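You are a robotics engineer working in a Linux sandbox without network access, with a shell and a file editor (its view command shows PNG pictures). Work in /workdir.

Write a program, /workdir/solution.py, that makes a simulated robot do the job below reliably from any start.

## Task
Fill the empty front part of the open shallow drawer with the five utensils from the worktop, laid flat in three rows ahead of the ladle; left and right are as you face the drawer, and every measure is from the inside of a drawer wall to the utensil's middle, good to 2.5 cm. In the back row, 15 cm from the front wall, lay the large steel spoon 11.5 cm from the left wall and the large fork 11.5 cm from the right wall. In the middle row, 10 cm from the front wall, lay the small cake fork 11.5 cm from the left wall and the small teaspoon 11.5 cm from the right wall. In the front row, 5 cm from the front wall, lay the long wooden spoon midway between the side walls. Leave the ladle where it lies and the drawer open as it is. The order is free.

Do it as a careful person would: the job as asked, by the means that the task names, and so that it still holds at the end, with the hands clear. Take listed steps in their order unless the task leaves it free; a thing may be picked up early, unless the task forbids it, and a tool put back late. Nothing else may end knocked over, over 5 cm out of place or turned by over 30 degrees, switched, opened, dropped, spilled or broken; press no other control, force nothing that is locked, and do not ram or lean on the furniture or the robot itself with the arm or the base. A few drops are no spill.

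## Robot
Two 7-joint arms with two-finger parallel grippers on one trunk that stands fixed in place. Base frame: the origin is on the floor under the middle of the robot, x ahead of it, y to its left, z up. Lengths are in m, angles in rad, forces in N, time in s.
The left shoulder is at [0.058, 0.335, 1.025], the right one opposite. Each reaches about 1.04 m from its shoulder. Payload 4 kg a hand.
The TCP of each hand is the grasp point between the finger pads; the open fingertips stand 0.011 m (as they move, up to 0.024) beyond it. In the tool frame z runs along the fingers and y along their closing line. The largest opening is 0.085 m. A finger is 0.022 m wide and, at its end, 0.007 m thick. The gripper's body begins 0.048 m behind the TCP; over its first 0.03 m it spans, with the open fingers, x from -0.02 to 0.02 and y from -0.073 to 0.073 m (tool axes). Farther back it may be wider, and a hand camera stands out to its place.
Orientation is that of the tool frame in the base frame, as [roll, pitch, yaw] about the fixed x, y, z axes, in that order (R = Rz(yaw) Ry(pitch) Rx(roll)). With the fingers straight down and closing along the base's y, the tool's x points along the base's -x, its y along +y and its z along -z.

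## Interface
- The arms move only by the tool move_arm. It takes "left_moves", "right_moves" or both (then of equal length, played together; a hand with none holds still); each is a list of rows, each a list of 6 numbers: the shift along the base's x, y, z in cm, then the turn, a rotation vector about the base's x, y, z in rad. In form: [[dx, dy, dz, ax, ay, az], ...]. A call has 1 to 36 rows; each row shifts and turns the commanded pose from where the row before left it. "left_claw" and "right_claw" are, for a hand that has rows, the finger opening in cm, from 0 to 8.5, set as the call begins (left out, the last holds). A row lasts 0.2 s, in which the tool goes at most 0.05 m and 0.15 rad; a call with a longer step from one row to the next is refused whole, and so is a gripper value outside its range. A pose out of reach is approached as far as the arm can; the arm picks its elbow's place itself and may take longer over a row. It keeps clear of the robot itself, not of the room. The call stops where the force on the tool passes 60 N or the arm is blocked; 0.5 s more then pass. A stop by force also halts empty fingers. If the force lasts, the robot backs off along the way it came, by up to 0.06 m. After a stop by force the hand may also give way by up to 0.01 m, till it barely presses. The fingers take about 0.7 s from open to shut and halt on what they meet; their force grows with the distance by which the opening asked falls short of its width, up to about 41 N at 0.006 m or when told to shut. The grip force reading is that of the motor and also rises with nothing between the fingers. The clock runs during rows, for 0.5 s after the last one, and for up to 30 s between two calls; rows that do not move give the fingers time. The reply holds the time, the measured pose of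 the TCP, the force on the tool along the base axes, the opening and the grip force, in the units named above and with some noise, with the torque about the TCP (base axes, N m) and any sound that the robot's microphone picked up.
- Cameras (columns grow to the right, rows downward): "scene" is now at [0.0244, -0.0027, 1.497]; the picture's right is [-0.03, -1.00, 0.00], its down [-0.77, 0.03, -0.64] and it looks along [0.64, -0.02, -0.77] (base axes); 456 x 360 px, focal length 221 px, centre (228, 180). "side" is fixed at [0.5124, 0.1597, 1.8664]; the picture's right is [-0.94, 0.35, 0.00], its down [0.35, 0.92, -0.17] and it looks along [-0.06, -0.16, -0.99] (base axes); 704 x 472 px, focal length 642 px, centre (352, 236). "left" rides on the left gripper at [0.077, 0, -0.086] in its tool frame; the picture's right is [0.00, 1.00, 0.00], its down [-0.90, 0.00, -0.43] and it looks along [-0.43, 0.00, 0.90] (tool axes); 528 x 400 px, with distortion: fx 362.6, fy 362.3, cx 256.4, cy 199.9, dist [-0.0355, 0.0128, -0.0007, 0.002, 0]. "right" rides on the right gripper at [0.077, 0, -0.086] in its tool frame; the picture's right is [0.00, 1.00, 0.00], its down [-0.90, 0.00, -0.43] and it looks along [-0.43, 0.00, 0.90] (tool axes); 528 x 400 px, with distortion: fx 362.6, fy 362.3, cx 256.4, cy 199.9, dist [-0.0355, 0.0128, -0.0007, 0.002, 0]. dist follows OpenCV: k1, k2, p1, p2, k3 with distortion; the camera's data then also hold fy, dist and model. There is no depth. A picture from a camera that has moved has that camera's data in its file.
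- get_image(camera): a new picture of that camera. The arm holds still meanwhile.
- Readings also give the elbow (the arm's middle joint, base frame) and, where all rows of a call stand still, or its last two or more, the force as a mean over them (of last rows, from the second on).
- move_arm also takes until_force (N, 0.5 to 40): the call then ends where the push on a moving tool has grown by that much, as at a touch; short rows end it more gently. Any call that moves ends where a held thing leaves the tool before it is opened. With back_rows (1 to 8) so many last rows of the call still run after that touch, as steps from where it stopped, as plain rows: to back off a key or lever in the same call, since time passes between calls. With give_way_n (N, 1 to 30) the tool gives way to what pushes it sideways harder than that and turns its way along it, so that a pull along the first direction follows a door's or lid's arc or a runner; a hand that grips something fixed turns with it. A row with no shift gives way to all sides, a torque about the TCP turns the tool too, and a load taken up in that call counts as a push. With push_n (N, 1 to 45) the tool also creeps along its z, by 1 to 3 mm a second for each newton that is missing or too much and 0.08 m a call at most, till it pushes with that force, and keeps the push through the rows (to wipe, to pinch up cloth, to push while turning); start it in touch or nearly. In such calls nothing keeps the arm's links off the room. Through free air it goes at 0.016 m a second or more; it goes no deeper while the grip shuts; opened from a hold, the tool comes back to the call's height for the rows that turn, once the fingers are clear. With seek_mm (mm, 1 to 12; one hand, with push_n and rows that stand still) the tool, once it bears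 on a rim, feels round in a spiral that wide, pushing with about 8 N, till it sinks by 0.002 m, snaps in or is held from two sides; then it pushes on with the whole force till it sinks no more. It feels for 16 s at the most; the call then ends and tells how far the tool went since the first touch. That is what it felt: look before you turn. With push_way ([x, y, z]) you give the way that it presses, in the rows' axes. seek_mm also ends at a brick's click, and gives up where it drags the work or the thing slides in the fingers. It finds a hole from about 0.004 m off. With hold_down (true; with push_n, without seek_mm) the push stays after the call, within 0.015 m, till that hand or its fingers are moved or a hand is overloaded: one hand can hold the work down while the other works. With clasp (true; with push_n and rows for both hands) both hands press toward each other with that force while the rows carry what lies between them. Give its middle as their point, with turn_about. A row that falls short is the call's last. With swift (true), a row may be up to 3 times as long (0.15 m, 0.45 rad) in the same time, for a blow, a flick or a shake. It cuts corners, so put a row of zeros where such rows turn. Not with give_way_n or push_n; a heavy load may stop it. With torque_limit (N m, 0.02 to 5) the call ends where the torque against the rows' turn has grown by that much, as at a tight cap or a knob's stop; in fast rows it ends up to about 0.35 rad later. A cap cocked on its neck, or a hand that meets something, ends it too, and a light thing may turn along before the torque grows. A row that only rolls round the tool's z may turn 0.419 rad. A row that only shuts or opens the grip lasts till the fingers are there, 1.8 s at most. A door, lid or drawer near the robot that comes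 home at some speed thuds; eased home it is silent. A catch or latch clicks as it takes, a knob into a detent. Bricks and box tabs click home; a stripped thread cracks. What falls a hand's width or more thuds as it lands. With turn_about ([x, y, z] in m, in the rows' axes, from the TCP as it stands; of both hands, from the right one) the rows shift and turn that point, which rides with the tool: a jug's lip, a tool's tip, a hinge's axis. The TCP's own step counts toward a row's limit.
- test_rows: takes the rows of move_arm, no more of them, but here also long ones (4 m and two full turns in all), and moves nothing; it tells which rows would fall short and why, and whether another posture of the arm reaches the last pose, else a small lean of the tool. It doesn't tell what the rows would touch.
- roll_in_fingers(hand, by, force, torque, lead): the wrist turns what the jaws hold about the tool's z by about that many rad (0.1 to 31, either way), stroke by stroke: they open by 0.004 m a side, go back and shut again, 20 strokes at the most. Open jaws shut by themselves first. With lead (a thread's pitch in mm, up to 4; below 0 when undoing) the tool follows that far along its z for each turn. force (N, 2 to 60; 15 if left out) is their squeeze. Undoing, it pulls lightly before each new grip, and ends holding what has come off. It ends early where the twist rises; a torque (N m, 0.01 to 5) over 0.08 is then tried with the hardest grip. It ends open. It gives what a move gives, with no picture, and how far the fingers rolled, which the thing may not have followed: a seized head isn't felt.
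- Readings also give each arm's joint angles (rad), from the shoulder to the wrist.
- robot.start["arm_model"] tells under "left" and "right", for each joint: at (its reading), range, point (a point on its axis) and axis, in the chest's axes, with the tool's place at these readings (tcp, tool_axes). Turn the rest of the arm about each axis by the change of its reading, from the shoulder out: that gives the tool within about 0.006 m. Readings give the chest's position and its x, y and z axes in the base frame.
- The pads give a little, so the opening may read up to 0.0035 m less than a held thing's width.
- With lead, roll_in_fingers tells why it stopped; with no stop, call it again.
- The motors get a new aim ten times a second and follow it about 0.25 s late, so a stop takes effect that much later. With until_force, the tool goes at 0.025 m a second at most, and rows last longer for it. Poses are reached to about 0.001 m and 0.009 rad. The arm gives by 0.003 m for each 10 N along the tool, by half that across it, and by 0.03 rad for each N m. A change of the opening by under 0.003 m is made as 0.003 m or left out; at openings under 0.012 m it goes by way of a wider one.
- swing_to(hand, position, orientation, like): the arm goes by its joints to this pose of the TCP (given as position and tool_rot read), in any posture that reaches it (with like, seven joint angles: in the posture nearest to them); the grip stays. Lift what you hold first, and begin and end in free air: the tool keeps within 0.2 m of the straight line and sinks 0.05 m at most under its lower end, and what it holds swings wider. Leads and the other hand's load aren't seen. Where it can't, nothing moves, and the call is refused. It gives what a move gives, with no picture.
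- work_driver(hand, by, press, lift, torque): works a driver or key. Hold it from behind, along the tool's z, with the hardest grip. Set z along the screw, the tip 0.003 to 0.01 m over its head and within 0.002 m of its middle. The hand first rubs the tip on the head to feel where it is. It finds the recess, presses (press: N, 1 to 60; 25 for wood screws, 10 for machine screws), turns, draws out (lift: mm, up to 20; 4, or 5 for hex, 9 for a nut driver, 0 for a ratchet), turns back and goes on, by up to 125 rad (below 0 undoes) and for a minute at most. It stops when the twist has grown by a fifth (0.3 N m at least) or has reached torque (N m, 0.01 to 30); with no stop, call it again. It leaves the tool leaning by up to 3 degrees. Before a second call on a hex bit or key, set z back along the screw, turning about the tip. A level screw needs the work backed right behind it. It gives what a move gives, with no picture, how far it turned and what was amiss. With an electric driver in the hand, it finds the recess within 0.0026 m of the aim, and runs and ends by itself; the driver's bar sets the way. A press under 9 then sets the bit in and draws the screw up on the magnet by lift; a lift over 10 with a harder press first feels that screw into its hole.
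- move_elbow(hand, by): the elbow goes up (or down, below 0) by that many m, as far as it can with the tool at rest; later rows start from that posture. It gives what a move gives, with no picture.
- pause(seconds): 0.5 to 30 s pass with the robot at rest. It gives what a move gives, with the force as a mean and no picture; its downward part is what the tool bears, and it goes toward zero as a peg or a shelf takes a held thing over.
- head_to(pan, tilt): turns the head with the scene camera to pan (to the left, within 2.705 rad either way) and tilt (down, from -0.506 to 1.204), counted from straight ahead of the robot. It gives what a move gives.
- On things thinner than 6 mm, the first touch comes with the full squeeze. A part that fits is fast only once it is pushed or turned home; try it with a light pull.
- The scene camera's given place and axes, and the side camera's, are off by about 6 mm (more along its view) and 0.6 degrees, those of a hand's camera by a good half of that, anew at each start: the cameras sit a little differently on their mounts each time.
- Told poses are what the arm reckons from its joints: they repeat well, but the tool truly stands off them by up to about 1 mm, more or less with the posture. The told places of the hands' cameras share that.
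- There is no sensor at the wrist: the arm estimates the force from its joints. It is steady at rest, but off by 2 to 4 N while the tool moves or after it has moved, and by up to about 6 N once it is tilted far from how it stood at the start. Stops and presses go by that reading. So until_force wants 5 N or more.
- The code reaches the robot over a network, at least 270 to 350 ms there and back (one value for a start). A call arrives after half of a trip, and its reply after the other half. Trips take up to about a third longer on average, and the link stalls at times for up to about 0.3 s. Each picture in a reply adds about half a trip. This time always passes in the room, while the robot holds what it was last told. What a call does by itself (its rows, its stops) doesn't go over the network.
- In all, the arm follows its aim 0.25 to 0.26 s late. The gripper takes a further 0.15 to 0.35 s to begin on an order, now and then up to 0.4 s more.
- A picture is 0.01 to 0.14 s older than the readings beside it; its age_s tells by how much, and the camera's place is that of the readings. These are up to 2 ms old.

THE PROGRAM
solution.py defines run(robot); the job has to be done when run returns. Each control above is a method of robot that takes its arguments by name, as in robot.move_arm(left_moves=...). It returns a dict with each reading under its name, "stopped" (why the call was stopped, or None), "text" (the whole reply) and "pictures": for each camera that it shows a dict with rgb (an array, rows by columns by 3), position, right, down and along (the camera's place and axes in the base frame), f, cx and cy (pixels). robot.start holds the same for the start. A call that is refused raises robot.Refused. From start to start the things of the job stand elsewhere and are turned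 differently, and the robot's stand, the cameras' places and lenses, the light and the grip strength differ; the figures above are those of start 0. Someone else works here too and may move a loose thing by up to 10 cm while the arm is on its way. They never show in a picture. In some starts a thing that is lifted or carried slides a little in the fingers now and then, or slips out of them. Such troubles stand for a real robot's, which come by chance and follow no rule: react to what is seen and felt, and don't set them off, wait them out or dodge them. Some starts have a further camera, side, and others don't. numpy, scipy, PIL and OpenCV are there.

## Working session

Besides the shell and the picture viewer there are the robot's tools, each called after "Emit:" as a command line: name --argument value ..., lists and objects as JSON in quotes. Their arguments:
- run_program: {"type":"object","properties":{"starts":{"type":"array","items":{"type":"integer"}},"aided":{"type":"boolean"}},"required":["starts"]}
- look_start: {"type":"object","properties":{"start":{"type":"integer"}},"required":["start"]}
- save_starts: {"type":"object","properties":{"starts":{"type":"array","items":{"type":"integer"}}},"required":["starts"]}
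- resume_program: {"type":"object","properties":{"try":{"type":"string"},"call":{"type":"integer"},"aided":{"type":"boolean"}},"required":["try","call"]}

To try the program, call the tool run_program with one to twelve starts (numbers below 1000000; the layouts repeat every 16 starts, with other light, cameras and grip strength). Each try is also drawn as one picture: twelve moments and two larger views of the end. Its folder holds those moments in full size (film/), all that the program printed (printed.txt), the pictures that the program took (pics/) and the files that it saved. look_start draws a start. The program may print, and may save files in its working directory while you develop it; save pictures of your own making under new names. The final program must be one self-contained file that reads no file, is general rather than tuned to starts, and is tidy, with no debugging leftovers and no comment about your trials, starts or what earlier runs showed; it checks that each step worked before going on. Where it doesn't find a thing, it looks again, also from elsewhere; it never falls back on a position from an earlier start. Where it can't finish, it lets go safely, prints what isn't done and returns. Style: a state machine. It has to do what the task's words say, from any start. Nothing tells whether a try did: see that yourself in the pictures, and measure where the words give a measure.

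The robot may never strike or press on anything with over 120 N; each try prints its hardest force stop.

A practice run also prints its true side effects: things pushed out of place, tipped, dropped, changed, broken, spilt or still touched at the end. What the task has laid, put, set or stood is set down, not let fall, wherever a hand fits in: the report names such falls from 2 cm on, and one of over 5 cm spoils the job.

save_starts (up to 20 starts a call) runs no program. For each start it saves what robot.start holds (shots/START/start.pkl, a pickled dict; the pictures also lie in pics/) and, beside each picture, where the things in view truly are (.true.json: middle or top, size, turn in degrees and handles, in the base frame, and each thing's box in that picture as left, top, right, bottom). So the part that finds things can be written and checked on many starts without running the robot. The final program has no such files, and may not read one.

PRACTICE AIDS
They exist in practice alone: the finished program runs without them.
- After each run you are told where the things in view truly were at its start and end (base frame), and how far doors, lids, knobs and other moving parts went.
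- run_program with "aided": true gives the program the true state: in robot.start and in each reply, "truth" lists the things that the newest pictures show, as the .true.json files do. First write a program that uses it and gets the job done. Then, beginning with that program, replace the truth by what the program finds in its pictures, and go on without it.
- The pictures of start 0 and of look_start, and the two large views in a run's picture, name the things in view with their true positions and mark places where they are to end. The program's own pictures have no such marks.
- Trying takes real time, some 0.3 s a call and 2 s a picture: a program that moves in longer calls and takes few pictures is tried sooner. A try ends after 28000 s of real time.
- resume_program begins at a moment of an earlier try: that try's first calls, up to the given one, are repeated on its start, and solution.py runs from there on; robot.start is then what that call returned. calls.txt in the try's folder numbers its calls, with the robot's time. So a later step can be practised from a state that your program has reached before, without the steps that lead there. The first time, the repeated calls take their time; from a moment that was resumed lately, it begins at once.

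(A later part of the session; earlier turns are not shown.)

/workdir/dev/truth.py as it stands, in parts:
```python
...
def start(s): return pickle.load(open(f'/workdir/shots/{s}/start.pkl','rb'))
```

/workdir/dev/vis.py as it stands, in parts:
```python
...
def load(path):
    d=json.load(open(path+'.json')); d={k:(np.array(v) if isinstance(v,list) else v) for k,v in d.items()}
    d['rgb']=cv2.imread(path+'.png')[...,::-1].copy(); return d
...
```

```bash
cd /workdir && cat src/30_vision.py; cat dev/spy.py; cat dev/truth_vision.py
```

```text
# ---------------------------------------------------------------- seeing


def edge_tensor(rgb, blur):
    """Products of the gradients of brightness and colour, free of the light's strength."""
    red, green, blue = cv2.split(np.log(cv2.GaussianBlur(rgb.astype(np.float32), (0, 0), blur) + 12))
    channels = cv2.merge([(red + green + blue) / 3, 0.8 * (red - blue)])
    dx, dy = (cv2.Sobel(channels, -1, *order, scale=blur / 8) for order in ((1, 0), (0, 1)))
    return cv2.merge([(dx * dx).sum(axis=2), (dx * dy).sum(axis=2), (dy * dy).sum(axis=2)])


def edge_strength(tensor, way_x, way_y, half):
    """From 0 to 1, how plainly an edge runs along a direction; a contrast of `half` gives 0.5."""
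    xx, xy, yy = np.moveaxis(tensor, -1, 0)
    lengthwise = np.maximum(xx * way_x ** 2 + 2 * xy * way_x * way_y + yy * way_y ** 2, 0)
    contrast = np.maximum(np.sqrt(np.maximum(xx + yy - lengthwise, 0)) - 1.5 * np.sqrt(lengthwise), 0)
    return contrast / (contrast + half)


def climb(score, start, steps):
    """The nearest peak of a score, searched with steps of these sizes."""
    simplex = np.vstack([np.zeros(len(steps)), np.eye(len(steps))])
    peak = minimize(lambda p: -score(start + p * steps), simplex[0], method="Nelder-Mead",
                    options={"initial_simplex": simplex, "xatol": 0.05, "fatol": 1e-3})
    return start + peak.x * steps, -peak.fun


class View:
    """A picture with its camera, and the hand that carries it, if any."""

    def __init__(self, picture, arm=None):
        self.picture, self.arm, self.rgb = picture, arm, np.asarray(picture["rgb"])
        self.axes = np.column_stack([picture["right"], picture["down"], picture["along"]])
        self.tensors = {}
        self.free = np.zeros(self.rgb.shape[:2], np.uint8)
        self.free[3:-3, 3:-3] = 1
        if arm:
            self.tcp, self.tool_axes, self.opening = arm.pose[:3], arm.axes, arm.opening
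            self.mask_fingers()

    @property
    def position(self):
        shift = self.tool_axes @ self.arm.camera_shift if self.arm else 0.0
        return np.asarray(self.picture["position"]) + shift

    def mask_fingers(self):
        half, tip = self.opening / 2, tip_depth(self.opening)
        corners = np.array([(x, half + y, tip + z) for x in (-0.013, 0.013) for y, z in (
            (-0.001, 0.001), (0.009, 0.001), (0.018, -0.02), (0.035, -0.05), (-0.001, -0.045))])
        for side in (1, -1):
            pixels = self.project(self.tcp + (corners * [1, side, 1]) @ self.tool_axes.T)
            corner = [[self.rgb.shape[1] * (side > 0), y] for y in (pixels[:, 1].min() + 90, 1000)]
            cv2.fillConvexPoly(self.free, cv2.convexHull(np.vstack([pixels, corner]).astype(np.int32)), 0)

    def project(self, points):
        camera = self.picture
        local = (points - self.position) @ self.axes
        x, y = np.moveaxis(np.clip(local[..., :2] / np.maximum(local[..., 2:], 1e-3), -2, 2), -1, 0)
        k1, k2, p1, p2, k3 = camera.get("dist", np.zeros(5))
        r2 = x * x + y * y
        radial = 1 + r2 * (k1 + r2 * (k2 + r2 * k3))
        x, y = (x * radial + 2 * p1 * x * y + p2 * (r2 + 2 * x * x),
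                y * radial + 2 * p2 * x * y + p1 * (r2 + 2 * y * y))
        return np.stack([camera["cx"] + camera["f"] * x,
                         camera["cy"] + camera.get("fy", camera["f"]) * y], axis=-1)

    @staticmethod
    def sample(image, pixels, interpolation=cv2.INTER_LINEAR):
        grid = pixels.reshape(-1, pixels.shape[-2], 2).astype(np.float32)
        return cv2.remap(image, grid, None, interpolation).reshape(pixels.shape[:-1] + image.shape[2:])

    def shows(self, points):
        return self.sample(self.free, self.project(points), cv2.INTER_NEAREST) > 0

    def edges_at(self, points, ways, blur, half):
        """The strength of edges that run through the points in these directions."""
        if blur not in self.tensors:
            self.tensors[blur] = edge_tensor(self.rgb, blur)
        pixels = self.project(points)
        way = self.project(points + 0.001 * ways) - pixels
        way /= np.linalg.norm(way, axis=-1, keepdims=True) + 1e-9
        return edge_strength(self.sample(self.tensors[blur], pixels), way[..., 0], way[..., 1], half)


def sample_lines(lines, step):
    return tuple(np.vstack(part) for part in zip(*(along_lines(line, step) for line in lines)))


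def calibrate_camera(arm, views):
    """Finds how the camera sits off its told place, from the open fingertips in its pictures."""
    half, tip = views[0].opening / 2, tip_depth(views[0].opening)
    outline = FINGERTIP + [0, half, tip]
    points, ways = sample_lines([outline, outline * [1, -1, 1]], 0.001)

    def score(shift, blur):
        offsets = points - shift[..., None, :]
        return np.mean([view.edges_at(view.tcp + offsets @ view.tool_axes.T, ways @ view.tool_axes.T,
                                      blur, 0.2).mean(axis=-1) for view in views], axis=0)

    arm.camera_shift = np.zeros(3)
    shifts = np.array(list(product(np.arange(-0.012, 0.0121, 0.0015), repeat=3)))
    best = shifts[np.argmax(score(shifts, 2.5))]
    arm.camera_shift, quality = climb(lambda shift: score(shift, 1.2), best, np.full(3, 0.001))
    return quality


def on_surface(view, kitchen, points, in_drawer):
    """Which of these points lie on the worktop, or on the part of the drawer's floor in sight."""
    local, camera = kitchen.to_local(points), kitchen.to_local(view.position)
    if not in_drawer:
        return view.shows(points) & (local[..., 0] > kitchen.edge + TRIM_WIDTH + 0.003)

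    def sight_line(z):
        return local + (camera - local) * ((z - local[..., 2:]) / (camera[2] - local[..., 2:]))

    levels = (kitchen.top, kitchen.top - WORKTOP_THICKNESS)
    under = np.maximum(*(sight_line(z)[..., 0] for z in levels))
    front = np.minimum(local[..., 0], sight_line(kitchen.floor + FRONT_HEIGHT)[..., 0])
    side = np.maximum(np.abs(local[..., 1]), np.abs(sight_line(kitchen.floor + SIDE_HEIGHT)[..., 1]))
    return view.shows(points) & (under < kitchen.edge - 0.003) & (front > 0.003) & (side < HALF_WIDTH - 0.003)


def surface_edges(view, kitchen, in_drawer):
    """A top view of a surface: its points and, for each direction, how plainly an edge runs near them."""
    level = kitchen.floor if in_drawer else kitchen.top
    u, v, _ = kitchen.to_local(view.position + view.axes[:, 2] * (level - view.position[2]) / view.axes[2, 2])
    low, high = (0.0, kitchen.edge + 0.03) if in_drawer else (kitchen.edge, kitchen.edge + WORKTOP_DEPTH)
    us = np.arange(max(low, u - 0.3), min(high, u + 0.3), CELL / 2)
    vs = np.arange(v - 0.26, v + 0.26, CELL / 2)
    if len(us) < 20:
        return None, None
    points = kitchen.to_base(np.stack(np.broadcast_arrays(us, vs[:, None], level + 0.004), axis=-1))
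    valid = on_surface(view, kitchen, points, in_drawer)
    tensor = edge_tensor(view.sample(view.rgb, view.project(points)), 1.0)
    maps = []
    for angle in np.arange(DIRECTIONS) * np.pi / DIRECTIONS:
        strength = edge_strength(tensor, np.cos(angle), np.sin(angle), EDGE_CONTRAST) * valid
        strength = cv2.dilate(strength.astype(np.float32), np.ones((3, 3)))
        maps.append((cv2.GaussianBlur(strength, (0, 0), 0.8)[::2, ::2] * 255).astype(np.uint16))
    return points[::2, ::2] - 0.004 * UP, np.array(maps)


def outline_matches(kitchen, utensil, points, maps):
    """The likeliest places and turns of a utensil in a top view."""
    margin = int(utensil.length / 2 / CELL) + 3
    padded = np.pad(maps, ((0, 0), (margin, margin), (margin, margin)))
    rows, columns = maps.shape[1:]
    best, best_turn = np.zeros((rows, columns), np.float32), np.zeros((rows, columns))
    for turn in np.arange(0, 2 * np.pi, 0.006 / utensil.length):
        cells = np.rint(utensil.outline @ turn_about_z(turn).T / CELL).astype(int) + margin
        angles = np.arctan2(utensil.ways[:, 1], utensil.ways[:, 0]) + turn
        bins = np.rint(angles * DIRECTIONS / np.pi).astype(int) % DIRECTIONS
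        score = 1.0
        for part in utensil.parts:
            total = np.zeros((rows, columns), np.uint16)
            chosen = part[::len(part) // 20]
            for (column, row, _), direction in zip(cells[chosen], bins[chosen]):
                total += padded[direction, row:row + rows, column:column + columns]
            score = score * (total * np.float32(1 / 255 / len(chosen)))
        best_turn[score > best] = turn
        best = np.maximum(best, score)
    peaks = np.argwhere((best == cv2.dilate(best, np.ones((7, 7)))) & (best > 0.25 ** 2))
    peaks = sorted(map(tuple, peaks), key=lambda peak: -best[peak])[:4]
    return [Sighting(utensil, points[peak], wrap(best_turn[peak] + kitchen.yaw)) for peak in peaks]


def fit_outline(view, kitchen, guess, blurs):
    """Fits a utensil's outline to the picture. Returns the sighting and the share that is in sight."""
    utensil, frame = guess.utensil, turn_about_z(guess.yaw)
    visible = on_surface(view, kitchen, guess.outline(), kitchen.in_drawer(guess.middle))
    if min(visible[part].mean() for part in utensil.parts) < 0.15:
        return guess, 0.0

    def placed(change):
        return replace(guess, middle=guess.middle + frame[:, :2] @ change[:2], yaw=guess.yaw + change[2])

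    def score(change, blur):
        sighting = placed(change)
        edges = view.edges_at(sighting.outline(), utensil.ways @ turn_about_z(sighting.yaw).T,
                              blur, EDGE_CONTRAST)
        return np.sqrt(np.prod([edges[part][visible[part]].mean() for part in utensil.parts]))

    change = np.zeros(3)
    for blur in blurs:
        change, quality = climb(lambda p: score(p, blur), change, np.array([0.002, 0.001, 0.015]))
    return replace(placed(change), score=quality), visible.mean()


def find_utensils(view, kitchen, debug=None):
    """The utensils that lie in full sight on the worktop or in the drawer."""
    fits = []
    for in_drawer in (False, True):
        points, maps = surface_edges(view, kitchen, in_drawer)
        if maps is not None:
            fits += [fit_outline(view, kitchen, guess, (1.0,)) for utensil in UTENSILS
                     for guess in outline_matches(kitchen, utensil, points, maps)]
    if debug is not None: debug += fits
    claimed, found = [], {}
    for sighting, share in sorted(fits, key=lambda fit: -fit[0].score):
        # The same edges cannot belong to two utensils, so the better fit keeps them.
        if sighting.score < MIN_SCORE or share < 0.4 or any(sighting.covers(other) for other in claimed):
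            continue
        claimed.append(sighting)
        if share > 0.8:
            found.setdefault(sighting.utensil, sighting)
    return list(found.values())




# ======== development wrapper
import pickle, time as _time
LOG=[]; SPY=None
class Spy:
    def __init__(s,r): s.r=r; s.start=r.start; s.Refused=r.Refused; s.truth={}; s.now=[]; s.tag=''; s.t=0; s.last={}; s.note(r.start)
    def note(s,rep):
        if rep.get('truth') is not None: s.now=rep['truth']
        for t in rep.get('truth') or []: s.truth[t['name']]=t
    def move_arm(s,**k):
        rep=s.r.move_arm(**k); s.t=rep['time']; s.last={k:v for k,v in rep.items() if k not in('pictures','text','truth')}
        if rep['stopped'] and 'as much as was asked' not in rep['stopped']: print('   stop',rep['time'],rep['stopped'][:70])
        TRACE.append((s.tag,k,s.last))
        return rep
    def head_to(s,**k): return s.r.head_to(**k)
    def get_image(s,camera):
        rep=s.r.get_image(camera=camera); s.note(rep)
        p=dict(rep['pictures'][camera]); p['png']=cv2.imencode('.png',p.pop('rgb'))[1]
        LOG.append((s.tag,camera,p,dict(s.last,truth=rep.get('truth'),known=dict(s.truth),kitchen=vars(JOB.kitchen) if JOB.kitchen else None)))
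        return rep
TRACE=[]; NOTES=[]
def _wrap(name):
    f=getattr(Job,name)
    def g(self):
        SPY.tag=name+':'+(self.utensil.name if self.utensil else '')
        t0=_time.process_time()
        try: return f(self)
        finally:
            a,p=self.arm,self.plan
            NOTES.append(f'{SPY.t:6.1f} {SPY.tag} cpu {_time.process_time()-t0:.1f}'+(f' {a.name} s={p.distance} open={p.opening:.3f} w={a.opening:.4f} F={a.squeeze} pick={np.degrees(p.pick[3:]).round()} place={np.degrees(p.place[3:]).round()} cost={p.cost:.1f} top={self.kitchen.top:.4f}' if name=='grip' else ''))
    setattr(Job,name,g)
for _s in State:
    if _s is not State.END: _wrap(_s.name.lower())
def run(robot):
    global SPY,JOB
    SPY=Spy(robot); JOB=Job(SPY)
    try: JOB.run()
    finally:
        pickle.dump(LOG,open('log.pkl','wb')); pickle.dump(TRACE,open('trace.pkl','wb')); open('notes.txt','w').write('\n'.join(NOTES)+'\n')
class View:
    def __init__(s,p,arm=None): s.p=p; s.arm=arm
def locate_kitchen(view):
    d=SPY.truth['pan unit drawer']['top']
    return Kitchen(d[0]-0.232,d[1],0.0,0.764,0.9,0.22)
def calibrate_camera(a,v): pass
def fit_kitchen(views,guess): return guess
def _sight(u,K):
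    t=SPY.truth[u.name]; c=np.array(t['centre']); c[2]=K.top if c[2]>0.86 else K.floor
    return Sighting(u,c,np.radians(t['yaw']))
def _visible(view,s):
    p=view.p; d=s.outline()-p['position']; z=d@p['along']; x=p['cx']+p['f']*(d@p['right'])/z; y=p['cy']+p['f']*(d@p['down'])/z
    return np.mean((x>0)&(x<528)&(y>0)&(y<400))
def find_utensils(view,K):
    names=[t['name'] for t in SPY.now]
    return [_sight(u,K) for u in UTENSILS if u.name in names and _visible(view,_sight(u,K))>0.8]
def follow_utensil(view,s):
    n=_sight(s.utensil,JOB.kitchen)
    if n.shift_from(s)>0.012:
        print('   MOVED',s.utensil.name,SPY.t,(n.middle-s.middle).round(3),round(np.degrees(n.yaw-s.yaw))); return None
    return n
_move=Arm.move
def _spy_move(self,*g,**k):
    _move(self,*g,**k)
    if self.holding and len(g)==2 and g[1][2]<g[0][2]+0.001:
        tag=SPY.tag; SPY.tag='held:'+JOB.utensil.name; self.look(); SPY.tag=tag; t=SPY.truth[JOB.utensil.name]
        NOTES.append(f"      held {SPY.t} {np.round((np.array(t['centre'])-self.pose[:3])@self.axes,4)} yaw {np.degrees(wrap(np.radians(t['yaw'])-self.pose[3],np.pi)):.0f} tilt {t['tilt']} w {self.opening} z {self.pose[2]:.3f}")
Arm.move=_spy_move
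```

```bash
cd /workdir && ls runs/013_start21; cat runs/013_start21/printed.txt | head -30; cut -c1-200 runs/013_start21/notes.txt | head -120
```

```text
calls.txt
film
film.png
log.pkl
notes.txt
pics
printed.txt
solution.py
trace.pkl
   stop 293.3 stopped in row 9 (right hand): the held thing left the tool; the comma
CARRY: the utensil slipped out of the fingers
Not laid in place: spoon, fork, cake fork, wooden spoon
  25.9 find_drawer: cpu 0.1
  42.9 survey: cpu 0.1
  42.9 choose: cpu 0.0
  83.2 search:spoon cpu 0.3
  83.2 choose:spoon cpu 0.0
 122.1 search:spoon cpu 0.3
 122.1 choose:spoon cpu 0.0
 161.9 search:spoon cpu 0.3
 161.9 choose:spoon cpu 0.0
 163.6 approach:fork cpu 0.1
 198.5 search:fork cpu 0.3
 198.5 choose:fork cpu 0.0
 239.2 search:fork cpu 0.4
 239.2 choose:fork cpu 0.0
 273.3 search:fork cpu 0.4
 273.3 choose:fork cpu 0.0
 279.1 approach:cake fork cpu 0.2
 286.0 grip:cake fork cpu 0.0 right s=0.047 open=0.036 w=0.0184 F=40.6 pick=[90.  0.  0.] place=[90.  0.  0.] cost=-0.3 top=0.9000
 293.3 carry:cake fork cpu 0.0
 294.4 recover:cake fork cpu 0.0
 312.5 search:cake fork cpu 0.1
 312.5 choose:cake fork cpu 0.0
 320.3 approach:cake fork cpu 0.1
 358.0 search:cake fork cpu 0.4
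 358.0 choose:cake fork cpu 0.0
 379.1 search:cake fork cpu 0.2
 379.1 choose:cake fork cpu 0.0
 387.4 approach:cake fork cpu 0.1
 408.3 search:cake fork cpu 0.2
 408.3 choose:cake fork cpu 0.0
 416.3 approach:cake fork cpu 0.1
 438.3 search:cake fork cpu 0.2
 438.3 choose:cake fork cpu 0.0
 446.9 approach:cake fork cpu 0.1
 485.2 search:cake fork cpu 0.4
 485.2 choose:cake fork cpu 0.0
 490.8 approach:teaspoon cpu 0.1
 498.1 grip:teaspoon cpu 0.0 right s=0.044 open=0.044 w=0.0256 F=40.7 pick=[90.  0.  0.] place=[90.  0.  0.] cost=-0.2 top=0.9000
      held 505.9 [ 0.0297 -0.001   0.0287] yaw 3 tilt 90 w 0.0072 z 0.817
 505.9 carry:teaspoon cpu 0.0
 514.4 set_down:teaspoon cpu 0.0
 518.7 check:teaspoon cpu 0.0
 518.7 choose:teaspoon cpu 0.0
 524.1 approach:teaspoon cpu 0.1
 531.0 grip:teaspoon cpu 0.0 right s=0.044 open=0.044 w=0.0256 F=41.2 pick=[96.  0.  0.] place=[90.  0.  0.] cost=-0.8 top=0.9000
      held 533.9 [0.0437 0.0014 0.0186] yaw -1 tilt 1 w 0.0256 z 0.817
 533.9 carry:teaspoon cpu 0.0
 542.4 set_down:teaspoon cpu 0.0
 546.7 check:teaspoon cpu 0.0
 546.7 choose:teaspoon cpu 0.0
 554.2 approach:wooden spoon cpu 0.4
 561.4 grip:wooden spoon cpu 0.0 right s=0.03 open=0.031 w=0.0112 F=41.3 pick=[90.  0.  8.] place=[90.  0.  8.] cost=0.3 top=0.9000
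      held 565.8 [ 0.0306 -0.0008  0.0208] yaw 0 tilt 4 w 0.0108 z 0.955
 565.8 carry:wooden spoon cpu 0.0
 574.3 set_down:wooden spoon cpu 0.0
 577.5 check:wooden spoon cpu 0.0
 577.5 choose:wooden spoon cpu 0.0
 585.0 approach:wooden spoon cpu 0.2
 623.2 search:wooden spoon cpu 0.4
 623.2 choose:wooden spoon cpu 0.0
 647.4 search:wooden spoon cpu 0.2
 647.4 choose:wooden spoon cpu 0.0
 655.1 approach:wooden spoon cpu 0.3
 690.2 search:wooden spoon cpu 0.4
 690.2 choose:wooden spoon cpu 0.0
 700.5 inspect:wooden spoon cpu 0.1
 700.5 choose:wooden spoon cpu 0.0
 702.6 finish:wooden spoon cpu 0.0
```

View /workdir/runs/013_start21/film.png

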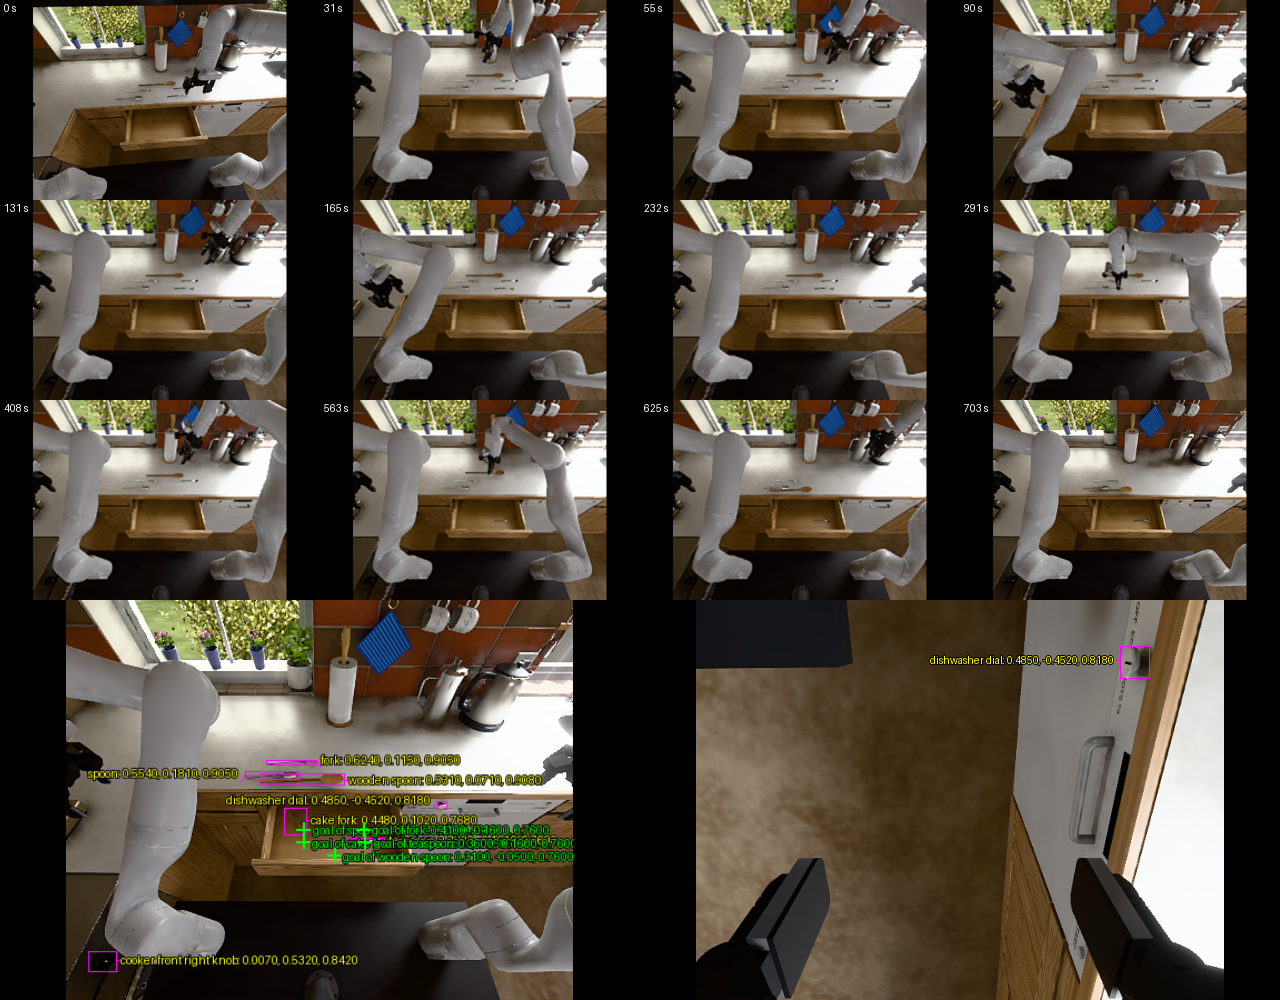

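```bash
cd /workdir && python3 -c "
import pickle,numpy as np
L=pickle.load(open('runs/013_start21/log.pkl','rb'))
for i,(tag,cam,p,r) in enumerate(L[:22]):
    print(i,tag,cam,r.get('time'),[(t['name'],np.round(t.get('centre',t.get('top')),3).tolist(),t.get('yaw')) for t in r['truth'] if any(k in t['name'] for k in ('spoon','fork'))])
"; cat dev/trace.py; cat dev/mont.py
```

```text
0 find_drawer: scene 11.6 [('spoon', [0.553, 0.18, 0.905], -90.0), ('fork', [0.624, 0.115, 0.905], -90.0), ('cake fork', [0.55, -0.17, 0.905], -90.0), ('teaspoon', [0.627, -0.22, 0.905], -90.0), ('wooden spoon', [0.682, -0.031, 0.908], -90.0)]
1 find_drawer: left 15.5 [('spoon', [0.553, 0.18, 0.905], -90.0), ('fork', [0.624, 0.115, 0.905], -90.0), ('cake fork', [0.55, -0.17, 0.905], -90.0), ('teaspoon', [0.627, -0.22, 0.905], -90.0), ('wooden spoon', [0.682, -0.031, 0.908], -90.0)]
2 find_drawer: left 17.2 [('spoon', [0.553, 0.18, 0.905], -90.0), ('fork', [0.624, 0.115, 0.905], -90.0), ('cake fork', [0.55, -0.17, 0.905], -90.0), ('teaspoon', [0.627, -0.22, 0.905], -90.0), ('wooden spoon', [0.682, -0.031, 0.908], -90.0)]
3 find_drawer: right 22.6 [('spoon', [0.553, 0.18, 0.905], -90.0), ('fork', [0.624, 0.115, 0.905], -90.0), ('cake fork', [0.55, -0.17, 0.905], -90.0), ('teaspoon', [0.627, -0.22, 0.905], -90.0), ('wooden spoon', [0.682, -0.031, 0.908], -90.0)]
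4 find_drawer: right 25.9 [('spoon', [0.553, 0.18, 0.905], -90.0), ('fork', [0.624, 0.115, 0.905], -90.0), ('cake fork', [0.55, -0.17, 0.905], -90.0), ('teaspoon', [0.627, -0.22, 0.905], -90.0), ('wooden spoon', [0.682, -0.031, 0.908], -90.0)]
5 survey: right 28.4 [('spoon', [0.553, 0.18, 0.905], -90.0), ('fork', [0.624, 0.115, 0.905], -90.0), ('cake fork', [0.55, -0.17, 0.905], -90.0), ('teaspoon', [0.627, -0.22, 0.905], -90.0), ('wooden spoon', [0.682, -0.031, 0.908], -90.0)]
6 survey: right 30.8 [('spoon', [0.553, 0.18, 0.905], -90.0), ('fork', [0.624, 0.115, 0.905], -90.0), ('cake fork', [0.55, -0.17, 0.905], -90.0), ('teaspoon', [0.627, -0.22, 0.905], -90.0), ('wooden spoon', [0.682, -0.031, 0.908], -90.0)]
7 survey: left 37.5 [('spoon', [0.553, 0.18, 0.905], -90.0), ('fork', [0.624, 0.115, 0.905], -90.0), ('cake fork', [0.55, -0.17, 0.905], -90.0), ('teaspoon', [0.627, -0.22, 0.905], -90.0), ('wooden spoon', [0.682, -0.031, 0.908], -90.0)]
8 survey: right 42.9 [('spoon', [0.553, 0.18, 0.905], -90.0), ('fork', [0.624, 0.115, 0.905], -90.0), ('cake fork', [0.55, -0.17, 0.905], -90.0), ('teaspoon', [0.627, -0.22, 0.905], -90.0), ('wooden spoon', [0.682, -0.031, 0.908], -90.0)]
9 search:spoon right 45.0 [('spoon', [0.553, 0.18, 0.905], -90.0), ('fork', [0.624, 0.115, 0.905], -90.0), ('cake fork', [0.55, -0.17, 0.905], -90.0), ('teaspoon', [0.627, -0.22, 0.905], -90.0), ('wooden spoon', [0.682, -0.031, 0.908], -90.0)]
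10 search:spoon right 47.0 [('spoon', [0.553, 0.18, 0.905], -90.0), ('fork', [0.624, 0.115, 0.905], -90.0), ('cake fork', [0.55, -0.17, 0.905], -90.0), ('teaspoon', [0.627, -0.22, 0.905], -90.0), ('wooden spoon', [0.682, -0.031, 0.908], -90.0)]
11 search:spoon right 49.5 [('spoon', [0.553, 0.18, 0.905], -90.0), ('fork', [0.624, 0.115, 0.905], -90.0), ('cake fork', [0.55, -0.17, 0.905], -90.0), ('teaspoon', [0.627, -0.22, 0.905], -90.0), ('wooden spoon', [0.682, -0.031, 0.908], -90.0)]
12 search:spoon right 51.9 [('spoon', [0.553, 0.18, 0.905], -90.0), ('fork', [0.624, 0.115, 0.905], -90.0), ('cake fork', [0.55, -0.17, 0.905], -90.0), ('teaspoon', [0.627, -0.22, 0.905], -90.0), ('wooden spoon', [0.682, -0.031, 0.908], -90.0)]
13 search:spoon right 54.6 [('spoon', [0.553, 0.18, 0.905], -90.0), ('fork', [0.624, 0.115, 0.905], -90.0), ('cake fork', [0.55, -0.17, 0.905], -90.0), ('teaspoon', [0.627, -0.22, 0.905], -90.0), ('wooden spoon', [0.682, -0.031, 0.908], -90.0)]
14 search:spoon right 56.8 [('spoon', [0.553, 0.18, 0.905], -90.0), ('fork', [0.624, 0.115, 0.905], -90.0), ('cake fork', [0.55, -0.17, 0.905], -90.0), ('teaspoon', [0.627, -0.22, 0.905], -90.0), ('wooden spoon', [0.682, -0.031, 0.908], -90.0)]
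15 search:spoon right 60.5 [('spoon', [0.553, 0.18, 0.905], -90.0), ('fork', [0.624, 0.115, 0.905], -90.0), ('cake fork', [0.55, -0.17, 0.905], -90.0), ('teaspoon', [0.627, -0.22, 0.905], -90.0), ('wooden spoon', [0.682, -0.031, 0.908], -90.0)]
16 search:spoon right 64.1 [('spoon', [0.553, 0.18, 0.905], -90.0), ('fork', [0.624, 0.115, 0.905], -90.0), ('cake fork', [0.55, -0.17, 0.905], -90.0), ('teaspoon', [0.627, -0.22, 0.905], -90.0), ('wooden spoon', [0.682, -0.031, 0.908], -90.0)]
17 search:spoon right 66.4 [('spoon', [0.553, 0.18, 0.905], -90.0), ('fork', [0.624, 0.115, 0.905], -90.0), ('cake fork', [0.55, -0.17, 0.905], -90.0), ('teaspoon', [0.627, -0.22, 0.905], -90.0), ('wooden spoon', [0.682, -0.031, 0.908], -90.0)]
18 search:spoon right 70.1 [('spoon', [0.553, 0.18, 0.905], -90.0), ('fork', [0.624, 0.115, 0.905], -90.0), ('cake fork', [0.55, -0.17, 0.905], -90.0), ('teaspoon', [0.627, -0.22, 0.905], -90.0), ('wooden spoon', [0.682, -0.031, 0.908], -90.0)]
19 search:spoon left 76.5 [('spoon', [0.553, 0.18, 0.905], -90.0), ('fork', [0.624, 0.115, 0.905], -90.0), ('cake fork', [0.55, -0.17, 0.905], -90.0), ('teaspoon', [0.627, -0.22, 0.905], -90.0), ('wooden spoon', [0.682, -0.031, 0.908], -90.0)]
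20 search:spoon left 78.1 [('spoon', [0.553, 0.18, 0.905], -90.0), ('fork', [0.624, 0.115, 0.905], -90.0), ('cake fork', [0.55, -0.17, 0.905], -90.0), ('teaspoon', [0.627, -0.22, 0.905], -90.0), ('wooden spoon', [0.682, -0.031, 0.908], -90.0)]
21 search:spoon left 79.8 [('spoon', [0.553, 0.18, 0.905], -90.0), ('fork', [0.624, 0.115, 0.905], -90.0), ('cake fork', [0.55, -0.17, 0.905], -90.0), ('teaspoon', [0.627, -0.22, 0.905], -90.0), ('wooden spoon', [0.682, -0.031, 0.908], -90.0)]
import pickle,sys,numpy as np
T=pickle.load(open(f'/workdir/runs/{sys.argv[1]}/trace.pkl','rb')); a,b=map(float,sys.argv[2:4])
for tag,k,r in T:
    if a<=r['time']<=b:
        h='left' if 'left_moves' in k else 'right'
        print(r['time'],tag,h[0],len(k[h+'_moves']),'claw',k.get(h+'_claw') and round(k[h+'_claw'],2),'uf' if k.get('until_force') else '',r[h+'_position'],'F',r[h+'_contact_force'],'w',r[h+'_gripper_width'],r[h+'_grasp_force'],(r['stopped'] or '')[:int(sys.argv[4]) if len(sys.argv)>4 else 60])
import cv2,sys,numpy as np
def mont(ims,cols,out,size=None,labels=None):
    if size: ims=[cv2.resize(i,size,interpolation=cv2.INTER_AREA if size[0]<i.shape[1] else cv2.INTER_CUBIC) for i in ims]
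    h=max(i.shape[0] for i in ims); w=max(i.shape[1] for i in ims)
    rows=(len(ims)+cols-1)//cols; M=np.zeros((rows*h,cols*w,3),np.uint8)
    for k,i in enumerate(ims):
        if i.ndim==2: i=np.dstack([i]*3)
        i=np.ascontiguousarray(i).copy()
        if labels: cv2.putText(i,str(labels[k]),(4,16),0,0.5,(255,255,0),1)
        M[k//cols*h:k//cols*h+i.shape[0],k%cols*w:k%cols*w+i.shape[1]]=i
    cv2.imwrite(out,M[...,::-1])
if __name__=='__main__':
    out,cols,scale=sys.argv[1],int(sys.argv[2]),float(sys.argv[3])
    ims=[cv2.imread(f)[...,::-1] for f in sys.argv[4:]]
    ims=[cv2.resize(i,None,fx=scale,fy=scale,interpolation=cv2.INTER_AREA if scale<1 else cv2.INTER_CUBIC) for i in ims]
    mont(ims,cols,out,labels=[f.split('/')[-1][:-4] for f in sys.argv[4:]])
```

```bash
cd /workdir && python3 -c "
import pickle,numpy as np
T=pickle.load(open('runs/013_start21/trace.pkl','rb'))
for tag,k,r in T[:40]:
    h='left' if 'left_moves' in k else 'right'
    if h=='left': print(r['time'],tag,len(k[h+'_moves']),np.round(np.sum(k[h+'_moves'],0),2),r[h+'_position'],r[h+'_tool_rot'],r[h+'_joint angles'],r['stopped'])
"; head -30 runs/013_start21/calls.txt | cut -c1-200; python3 -c "
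import pickle
s=pickle.load(open('/workdir/shots/5/start.pkl','rb'))
for h in ('left','right'): print(h,s['arm_model'][h]['range'],s['arm_model'][h]['at'],s[h+'_position'],s[h+'_tool_rot'])
"
```

```text
7.0 find_drawer: 18 [-3.35 -4.74 -2.93  0.    0.    1.57] [0.3001, 0.5002, 1.1201] [-3.14, -0.002, -1.571] [0.515, 0.742, 2.232, 1.693, -0.6, 1.899, -3.06] None
15.5 find_drawer: 14 [  7.09 -40.34  -4.36  -0.35   0.    -0.  ] [0.3124, 0.4207, 1.1096] [-3.138, -0.067, -1.573] [0.637, 0.859, 2.358, 1.765, -0.621, 2.047, -3.063] None
17.2 find_drawer: 14 [ 28.86 -28.06   2.3   -0.28   0.     0.  ] [0.3136, 0.4202, 1.1099] [-3.138, -0.068, -1.58] [0.637, 0.859, 2.353, 1.763, -0.623, 2.049, -3.061] None
19.4 find_drawer: 3 [-1.36  7.98  1.01  0.07  0.    0.01] [0.3001, 0.5004, 1.1191] [-3.14, -0.002, -1.571] [0.464, 0.787, 2.262, 1.693, -0.627, 1.944, -2.997] None
37.5 survey: 14 [ 32.09 -24.03   1.35  -0.35   0.    -0.  ] [0.3346, 0.474, 1.1203] [3.14, -0.031, -1.569] [0.471, 0.853, 2.262, 1.642, -0.695, 2.049, -3.061] None
39.4 survey: 2 [-3.46  2.6  -0.03  0.03 -0.   -0.  ] [0.2991, 0.4995, 1.1197] [-3.135, -0.009, -1.571] [0.442, 0.803, 2.278, 1.695, -0.637, 1.969, -2.965] None
76.5 search:spoon 15 [ 7.190e+00 -3.994e+01 -1.231e+01 -3.400e-01  1.000e-02 -0.000e+00] [0.3173, 0.4004, 1.0881] [3.138, -0.086, -1.569] [0.665, 0.913, 2.358, 1.829, -0.639, 2.053, -3.065] None
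78.1 search:spoon 12 [ 26.37 -22.03   4.45  -0.26  -0.    -0.  ] [0.3173, 0.4006, 1.0883] [-3.138, -0.089, -1.576] [0.665, 0.906, 2.358, 1.831, -0.641, 2.051, -3.06] None
79.8 search:spoon 14 [ 3.434e+01 -2.205e+01  4.340e+00 -2.600e-01 -8.000e-02 -1.000e-02] [0.3183, 0.3997, 1.0871] [-3.138, -0.089, -1.576] [0.667, 0.911, 2.356, 1.833, -0.644, 2.051, -3.061] None
81.5 search:spoon 10 [26.27 -8.96  4.55 -0.26  0.    0.  ] [0.3191, 0.3997, 1.0873] [-3.138, -0.089, -1.576] [0.665, 0.913, 2.354, 1.831, -0.646, 2.053, -3.063] None
83.2 search:spoon 12 [ 3.416e+01 -8.960e+00  4.440e+00 -2.600e-01 -8.000e-02 -1.000e-02] [0.3211, 0.3999, 1.0863] [-3.129, -0.089, -1.586] [0.667, 0.911, 2.354, 1.834, -0.654, 2.049, -3.058] None
84.8 search:spoon 10 [ 2.599e+01 -1.198e+01  4.630e+00 -2.600e-01  1.000e-02  1.000e-02] [0.3221, 0.3998, 1.0864] [-3.129, -0.089, -1.586] [0.667, 0.913, 2.353, 1.833, -0.656, 2.051, -3.06] None
86.7 search:spoon 12 [ 4.890e+00 -3.297e+01 -8.980e+00 -2.600e-01  1.000e-02  1.000e-02] [0.3221, 0.394, 1.0834] [-3.129, -0.094, -1.591] [0.679, 0.92, 2.356, 1.845, -0.658, 2.054, -3.058] None
88.3 search:spoon 12 [ 2.589e+01 -2.439e+01  4.920e+00 -2.500e-01  1.000e-02  2.000e-02] [0.3222, 0.393, 1.0824] [-3.129, -0.094, -1.59] [0.681, 0.922, 2.358, 1.848, -0.658, 2.054, -3.058] None
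90.0 search:spoon 13 [ 3.385e+01 -1.129e+01  4.930e+00 -2.600e-01 -7.000e-02  1.000e-02] [0.3234, 0.3928, 1.0825] [-3.129, -0.094, -1.591] [0.679, 0.923, 2.356, 1.845, -0.66, 2.054, -3.06] None
91.6 search:spoon 14 [ 3.373e+01 -2.427e+01  4.920e+00 -2.600e-01 -7.000e-02  1.000e-02] [0.3246, 0.3928, 1.0814] [-3.121, -0.095, -1.6] [0.682, 0.922, 2.354, 1.85, -0.667, 2.051, -3.054] None
94.1 search:spoon 4 [-2.46 10.72  3.86  0.1   0.02  0.03] [0.2998, 0.4997, 1.1207] [3.136, -0.002, -1.567] [0.463, 0.792, 2.265, 1.686, -0.625, 1.951, -2.998] None
1 7.0 s move_arm
2 11.6 s move_arm
3 13.0 s head_to
4 13.4 s get_image
5 15.5 s move_arm
6 15.9 s get_image
7 17.2 s move_arm
8 17.6 s get_image
9 19.4 s move_arm
10 22.6 s move_arm
11 22.9 s get_image
12 25.9 s move_arm
13 26.3 s get_image
14 28.4 s move_arm
15 28.7 s get_image
16 30.8 s move_arm
17 31.1 s get_image
18 36.0 s move_arm
19 37.5 s move_arm
20 37.9 s get_image
21 39.4 s move_arm
22 42.9 s move_arm
23 43.2 s get_image
24 45.0 s move_arm
25 45.4 s get_image
26 47.0 s move_arm
27 47.4 s get_image
28 49.5 s move_arm
29 49.9 s get_image
30 51.9 s move_arm
left [[-3.05433, 3.05433], [-2.19911, 2.19911], [-3.05433, 3.05433], [0.03491, 2.53073], [-3.05433, 3.05433], [-2.04204, 2.04204], [-3.05433, 3.05433]] [0.48433, 0.16668, -0.20036, 1.28578, 0.03316, 1.6921, 2.46458] [0.362, 0.1019, 1.1687] [-3.141, 0.0, 3.14]
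right [[-3.05433, 3.05433], [-2.19911, 2.19911], [-3.05433, 3.05433], [0.03491, 2.53073], [-3.05433, 3.05433], [-2.04204, 2.04204], [-3.05433, 3.05433]] [0.67841, -0.01134, 0.18064, 1.3837, 0.00297, 1.77151, 2.64505] [0.3277, -0.1841, 1.1979] [-3.14, -0.002, 3.142]
```

```bash
cd /workdir && python3 -c "
import pickle,glob,numpy as np
for n in list(range(16))+list(range(100,116)):
    s=pickle.load(open(f'shots/{n}/start.pkl','rb'))
    print(n,*[ (np.round(s[h+'_position'],2).tolist(),np.round(s[h+'_joint angles'],1).tolist()) for h in ('left','right')])
print()
for d in sorted(glob.glob('runs/013_*')):
    T=pickle.load(open(d+'/trace.pkl','rb'))
    P={'left':[],'right':[]}
    for tag,k,r in T:
        h='left' if 'left_moves' in k else 'right'
        if abs(r[h+'_position'][0]-0.3)<0.004 and abs(abs(r[h+'_position'][1])-0.5)<0.004: P[h].append(r[h+'_joint angles'])
    print(d[-7:],*[(np.round(P[h][0],1).tolist(),np.round(P[h][-1],1).tolist()) for h in P])
" | tr -d ','
```

```text
0 ([0.41 0.21 1.16] [-0.3 0.2 -0.8 1.3 0.2 1.7 2.7]) ([0.35 -0.13 1.17] [0.5 0.1 -0.1 1.4 0.0 1.7 2.5])
1 ([0.45 0.11 1.13] [0.2 0.4 -0.5 1.2 0.2 1.6 2.5]) ([0.4 -0.22 1.16] [-0.5 0.2 -1.0 1.4 0.2 1.7 2.6])
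2 ([0.39 0.25 1.16] [-0.4 0.1 -0.7 1.4 0.1 1.6 2.8]) ([0.36 -0.1 1.17] [0.6 0.2 -0.1 1.3 0.0 1.7 2.5])
3 ([0.36 0.12 1.18] [0.5 0.1 -0.1 1.3 0.0 1.7 2.5]) ([0.34 -0.16 1.16] [0.3 0.1 -0.3 1.4 0.0 1.7 2.6])
4 ([0.4 0.22 1.12] [-0.2 0.1 -0.5 1.5 0.1 1.5 2.8]) ([0.44 -0.14 1.14] [0.0 0.3 -0.6 1.3 0.2 1.6 2.5])
5 ([0.36 0.1 1.17] [0.5 0.2 -0.2 1.3 0.0 1.7 2.5]) ([0.33 -0.18 1.2] [0.7 -0.0 0.2 1.4 0.0 1.8 2.6])
6 ([0.42 0.19 1.11] [-0.4 0.4 -1.2 1.4 0.3 1.6 2.4]) ([0.35 -0.14 1.19] [0.6 0.1 0.0 1.3 -0.0 1.7 2.6])
7 ([0.39 0.24 1.14] [-0.8 0.3 -1.5 1.5 0.3 1.6 2.5]) ([0.37 -0.09 1.18] [0.7 0.2 -0.0 1.2 0.0 1.7 2.5])
8 ([0.35 0.14 1.18] [0.5 0.1 -0.1 1.3 0.0 1.7 2.6]) ([0.34 -0.15 1.19] [0.4 0.1 -0.2 1.3 0.0 1.8 2.6])
9 ([0.4 0.22 1.1] [-0.7 0.5 -1.6 1.5 0.5 1.6 2.2]) ([0.43 -0.17 1.13] [-0.0 0.3 -0.6 1.3 0.1 1.6 2.6])
10 ([0.42 0.18 1.12] [-0.2 0.3 -0.8 1.4 0.2 1.6 2.5]) ([0.33 -0.17 1.19] [0.6 0.0 0.1 1.4 0.0 1.7 2.6])
11 ([0.36 0.11 1.19] [0.5 0.1 -0.2 1.2 0.0 1.8 2.5]) ([0.41 -0.2 1.15] [-0.3 0.2 -0.9 1.4 0.2 1.6 2.6])
12 ([0.43 0.16 1.12] [-0.1 0.3 -0.7 1.4 0.2 1.6 2.5]) ([0.35 -0.13 1.17] [0.5 0.1 -0.1 1.4 0.0 1.7 2.5])
13 ([0.39 0.24 1.14] [-0.8 0.4 -1.5 1.5 0.4 1.7 2.4]) ([0.36 -0.1 1.15] [0.6 0.2 -0.0 1.3 0.0 1.6 2.5])
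14 ([0.36 0.12 1.19] [0.5 0.1 -0.1 1.2 0.0 1.8 2.5]) ([0.35 -0.14 1.16] [0.1 0.1 -0.5 1.4 0.1 1.6 2.5])
15 ([0.42 0.19 1.09] [-0.3 0.3 -0.9 1.5 0.2 1.5 2.5]) ([0.44 -0.15 1.13] [0.1 0.3 -0.5 1.3 0.1 1.6 2.6])
100 ([0.42 0.2 1.1] [-0.6 0.5 -1.4 1.5 0.5 1.6 2.3]) ([0.42 -0.2 1.09] [-0.5 0.4 -1.2 1.5 0.3 1.5 2.4])
101 ([0.42 0.18 1.13] [0.1 0.2 -0.4 1.4 0.1 1.6 2.7]) ([0.42 -0.19 1.1] [-0.2 0.3 -0.8 1.5 0.2 1.5 2.6])
102 ([0.36 0.12 1.17] [0.5 0.1 -0.2 1.3 0.0 1.7 2.5]) ([0.43 -0.17 1.15] [-0.0 0.3 -0.6 1.3 0.1 1.7 2.6])
103 ([0.41 0.21 1.14] [0.0 0.1 -0.3 1.4 0.0 1.6 2.8]) ([0.45 -0.11 1.1] [0.2 0.4 -0.4 1.3 0.1 1.5 2.5])
104 ([0.43 0.15 1.1] [-0.0 0.3 -0.7 1.4 0.2 1.5 2.5]) ([0.41 -0.21 1.15] [-0.5 0.3 -1.1 1.4 0.2 1.6 2.6])
105 ([0.41 0.2 1.16] [-0.0 0.2 -0.5 1.3 0.1 1.7 2.7]) ([0.42 -0.19 1.11] [-0.3 0.3 -0.8 1.4 0.2 1.5 2.6])
106 ([0.34 0.16 1.18] [0.4 0.1 -0.1 1.4 0.0 1.7 2.6]) ([0.4 -0.22 1.1] [-0.7 0.3 -1.3 1.6 0.3 1.5 2.5])
107 ([0.43 0.16 1.11] [-0.0 0.3 -0.6 1.4 0.1 1.5 2.6]) ([0.43 -0.16 1.13] [-0.0 0.3 -0.6 1.3 0.2 1.6 2.6])
108 ([0.41 0.22 1.16] [0.1 0.1 -0.3 1.4 0.0 1.6 2.8]) ([0.44 -0.13 1.1] [0.1 0.3 -0.5 1.3 0.2 1.5 2.5])
109 ([0.42 0.2 1.13] [-0.3 0.3 -0.9 1.4 0.2 1.6 2.6]) ([0.42 -0.19 1.15] [-0.1 0.2 -0.6 1.3 0.1 1.6 2.7])
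110 ([0.35 0.15 1.16] [0.2 0.1 -0.4 1.4 0.0 1.7 2.5]) ([0.41 -0.2 1.11] [-0.5 0.3 -1.1 1.5 0.3 1.5 2.5])
111 ([0.47 0.27 1.09] [-0.6 0.5 -1.2 1.4 0.5 1.6 2.6]) ([0.36 -0.11 1.16] [0.5 0.1 -0.1 1.3 0.0 1.7 2.5])
112 ([0.44 0.15 1.14] [0.1 0.3 -0.5 1.3 0.1 1.6 2.6]) ([0.35 -0.14 1.19] [0.5 0.1 -0.0 1.3 0.0 1.8 2.6])
113 ([0.33 0.55 1.15] [-0.5 0.1 0.2 1.4 -0.0 1.6 -2.4]) ([0.34 -0.17 1.19] [0.5 0.0 -0.0 1.4 -0.0 1.8 2.6])
114 ([0.35 0.14 1.19] [0.6 0.1 -0.0 1.3 0.0 1.8 2.6]) ([0.44 -0.14 1.13] [0.1 0.3 -0.6 1.3 0.2 1.6 2.5])
115 ([0.41 0.21 1.16] [-0.0 0.2 -0.5 1.3 0.1 1.7 2.7]) ([0.43 -0.17 1.1] [-0.2 0.3 -0.8 1.4 0.2 1.5 2.5])

start16 ([-0.6 -0.0 0.0 1.7 -0.0 1.5 2.2] [-0.1 -0.1 0.5 1.7 0.0 1.5 2.2]) ([-0.9 -0.0 -0.2 1.7 -0.0 1.5 2.2] [-0.6 -0.1 0.0 1.7 0.0 1.5 2.2])
start18 ([-1.2 -0.0 -0.5 1.7 -0.0 1.5 2.2] [-0.7 -0.0 -0.1 1.7 -0.0 1.5 2.2]) ([-0.5 -0.1 0.1 1.7 -0.0 1.5 2.2] [-0.4 -0.1 0.2 1.7 0.0 1.5 2.2])
start19 ([-0.4 -0.1 0.2 1.7 0.0 1.5 2.2] [-0.2 -0.1 0.4 1.7 0.0 1.5 2.2]) ([-0.7 -0.0 -0.1 1.7 -0.0 1.5 2.2] [-0.4 -0.1 0.2 1.7 0.0 1.5 2.2])
start21 ([0.5 0.7 2.2 1.7 -0.6 1.9 -3.1] [0.5 0.8 2.3 1.7 -0.6 2.0 -3.0]) ([-2.1 0.2 -1.8 1.6 0.2 1.5 1.9] [-1.2 -0.0 -0.6 1.6 -0.0 1.5 2.2])
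start22 ([0.1 -0.1 0.6 1.7 0.0 1.5 2.1] [1.0 -0.4 1.2 1.7 0.4 1.6 1.7]) ([-1.1 -0.0 -0.4 1.7 -0.0 1.5 2.2] [-0.2 -0.1 0.4 1.7 0.0 1.5 2.2])
start23 ([-0.1 -0.1 0.5 1.7 0.0 1.5 2.2] [0.6 -0.2 1.1 1.7 0.1 1.5 2.0]) ([-0.5 -0.0 0.1 1.7 0.0 1.5 2.2] [-0.4 -0.0 0.2 1.7 0.0 1.5 2.2])
start24 ([-0.5 -0.1 0.1 1.7 0.0 1.5 2.2] [-0.3 -0.1 0.3 1.7 0.0 1.5 2.2]) ([-1.5 -0.0 -0.8 1.6 -0.0 1.5 2.2] [-0.9 -0.0 -0.3 1.7 -0.0 1.5 2.2])
start28 ([-0.0 -0.1 0.6 1.7 0.0 1.5 2.1] [0.5 -0.1 1.0 1.7 0.1 1.5 2.1]) ([0.0 -0.1 0.6 1.7 0.0 1.5 2.1] [0.8 -0.3 1.2 1.7 0.2 1.6 1.9])
start29 ([-0.2 -0.1 0.4 1.7 0.0 1.5 2.2] [0.7 -0.2 1.1 1.7 0.2 1.5 2.0]) ([-0.1 -0.1 0.5 1.7 0.0 1.5 2.2] [0.3 -0.1 0.8 1.7 0.1 1.5 2.1])
start30 ([-0.6 -0.0 0.0 1.7 -0.0 1.5 2.2] [-0.4 -0.1 0.2 1.7 0.0 1.5 2.2]) ([-0.8 -0.0 -0.2 1.7 -0.0 1.5 2.2] [-0.2 -0.1 0.4 1.7 0.0 1.5 2.2])
```

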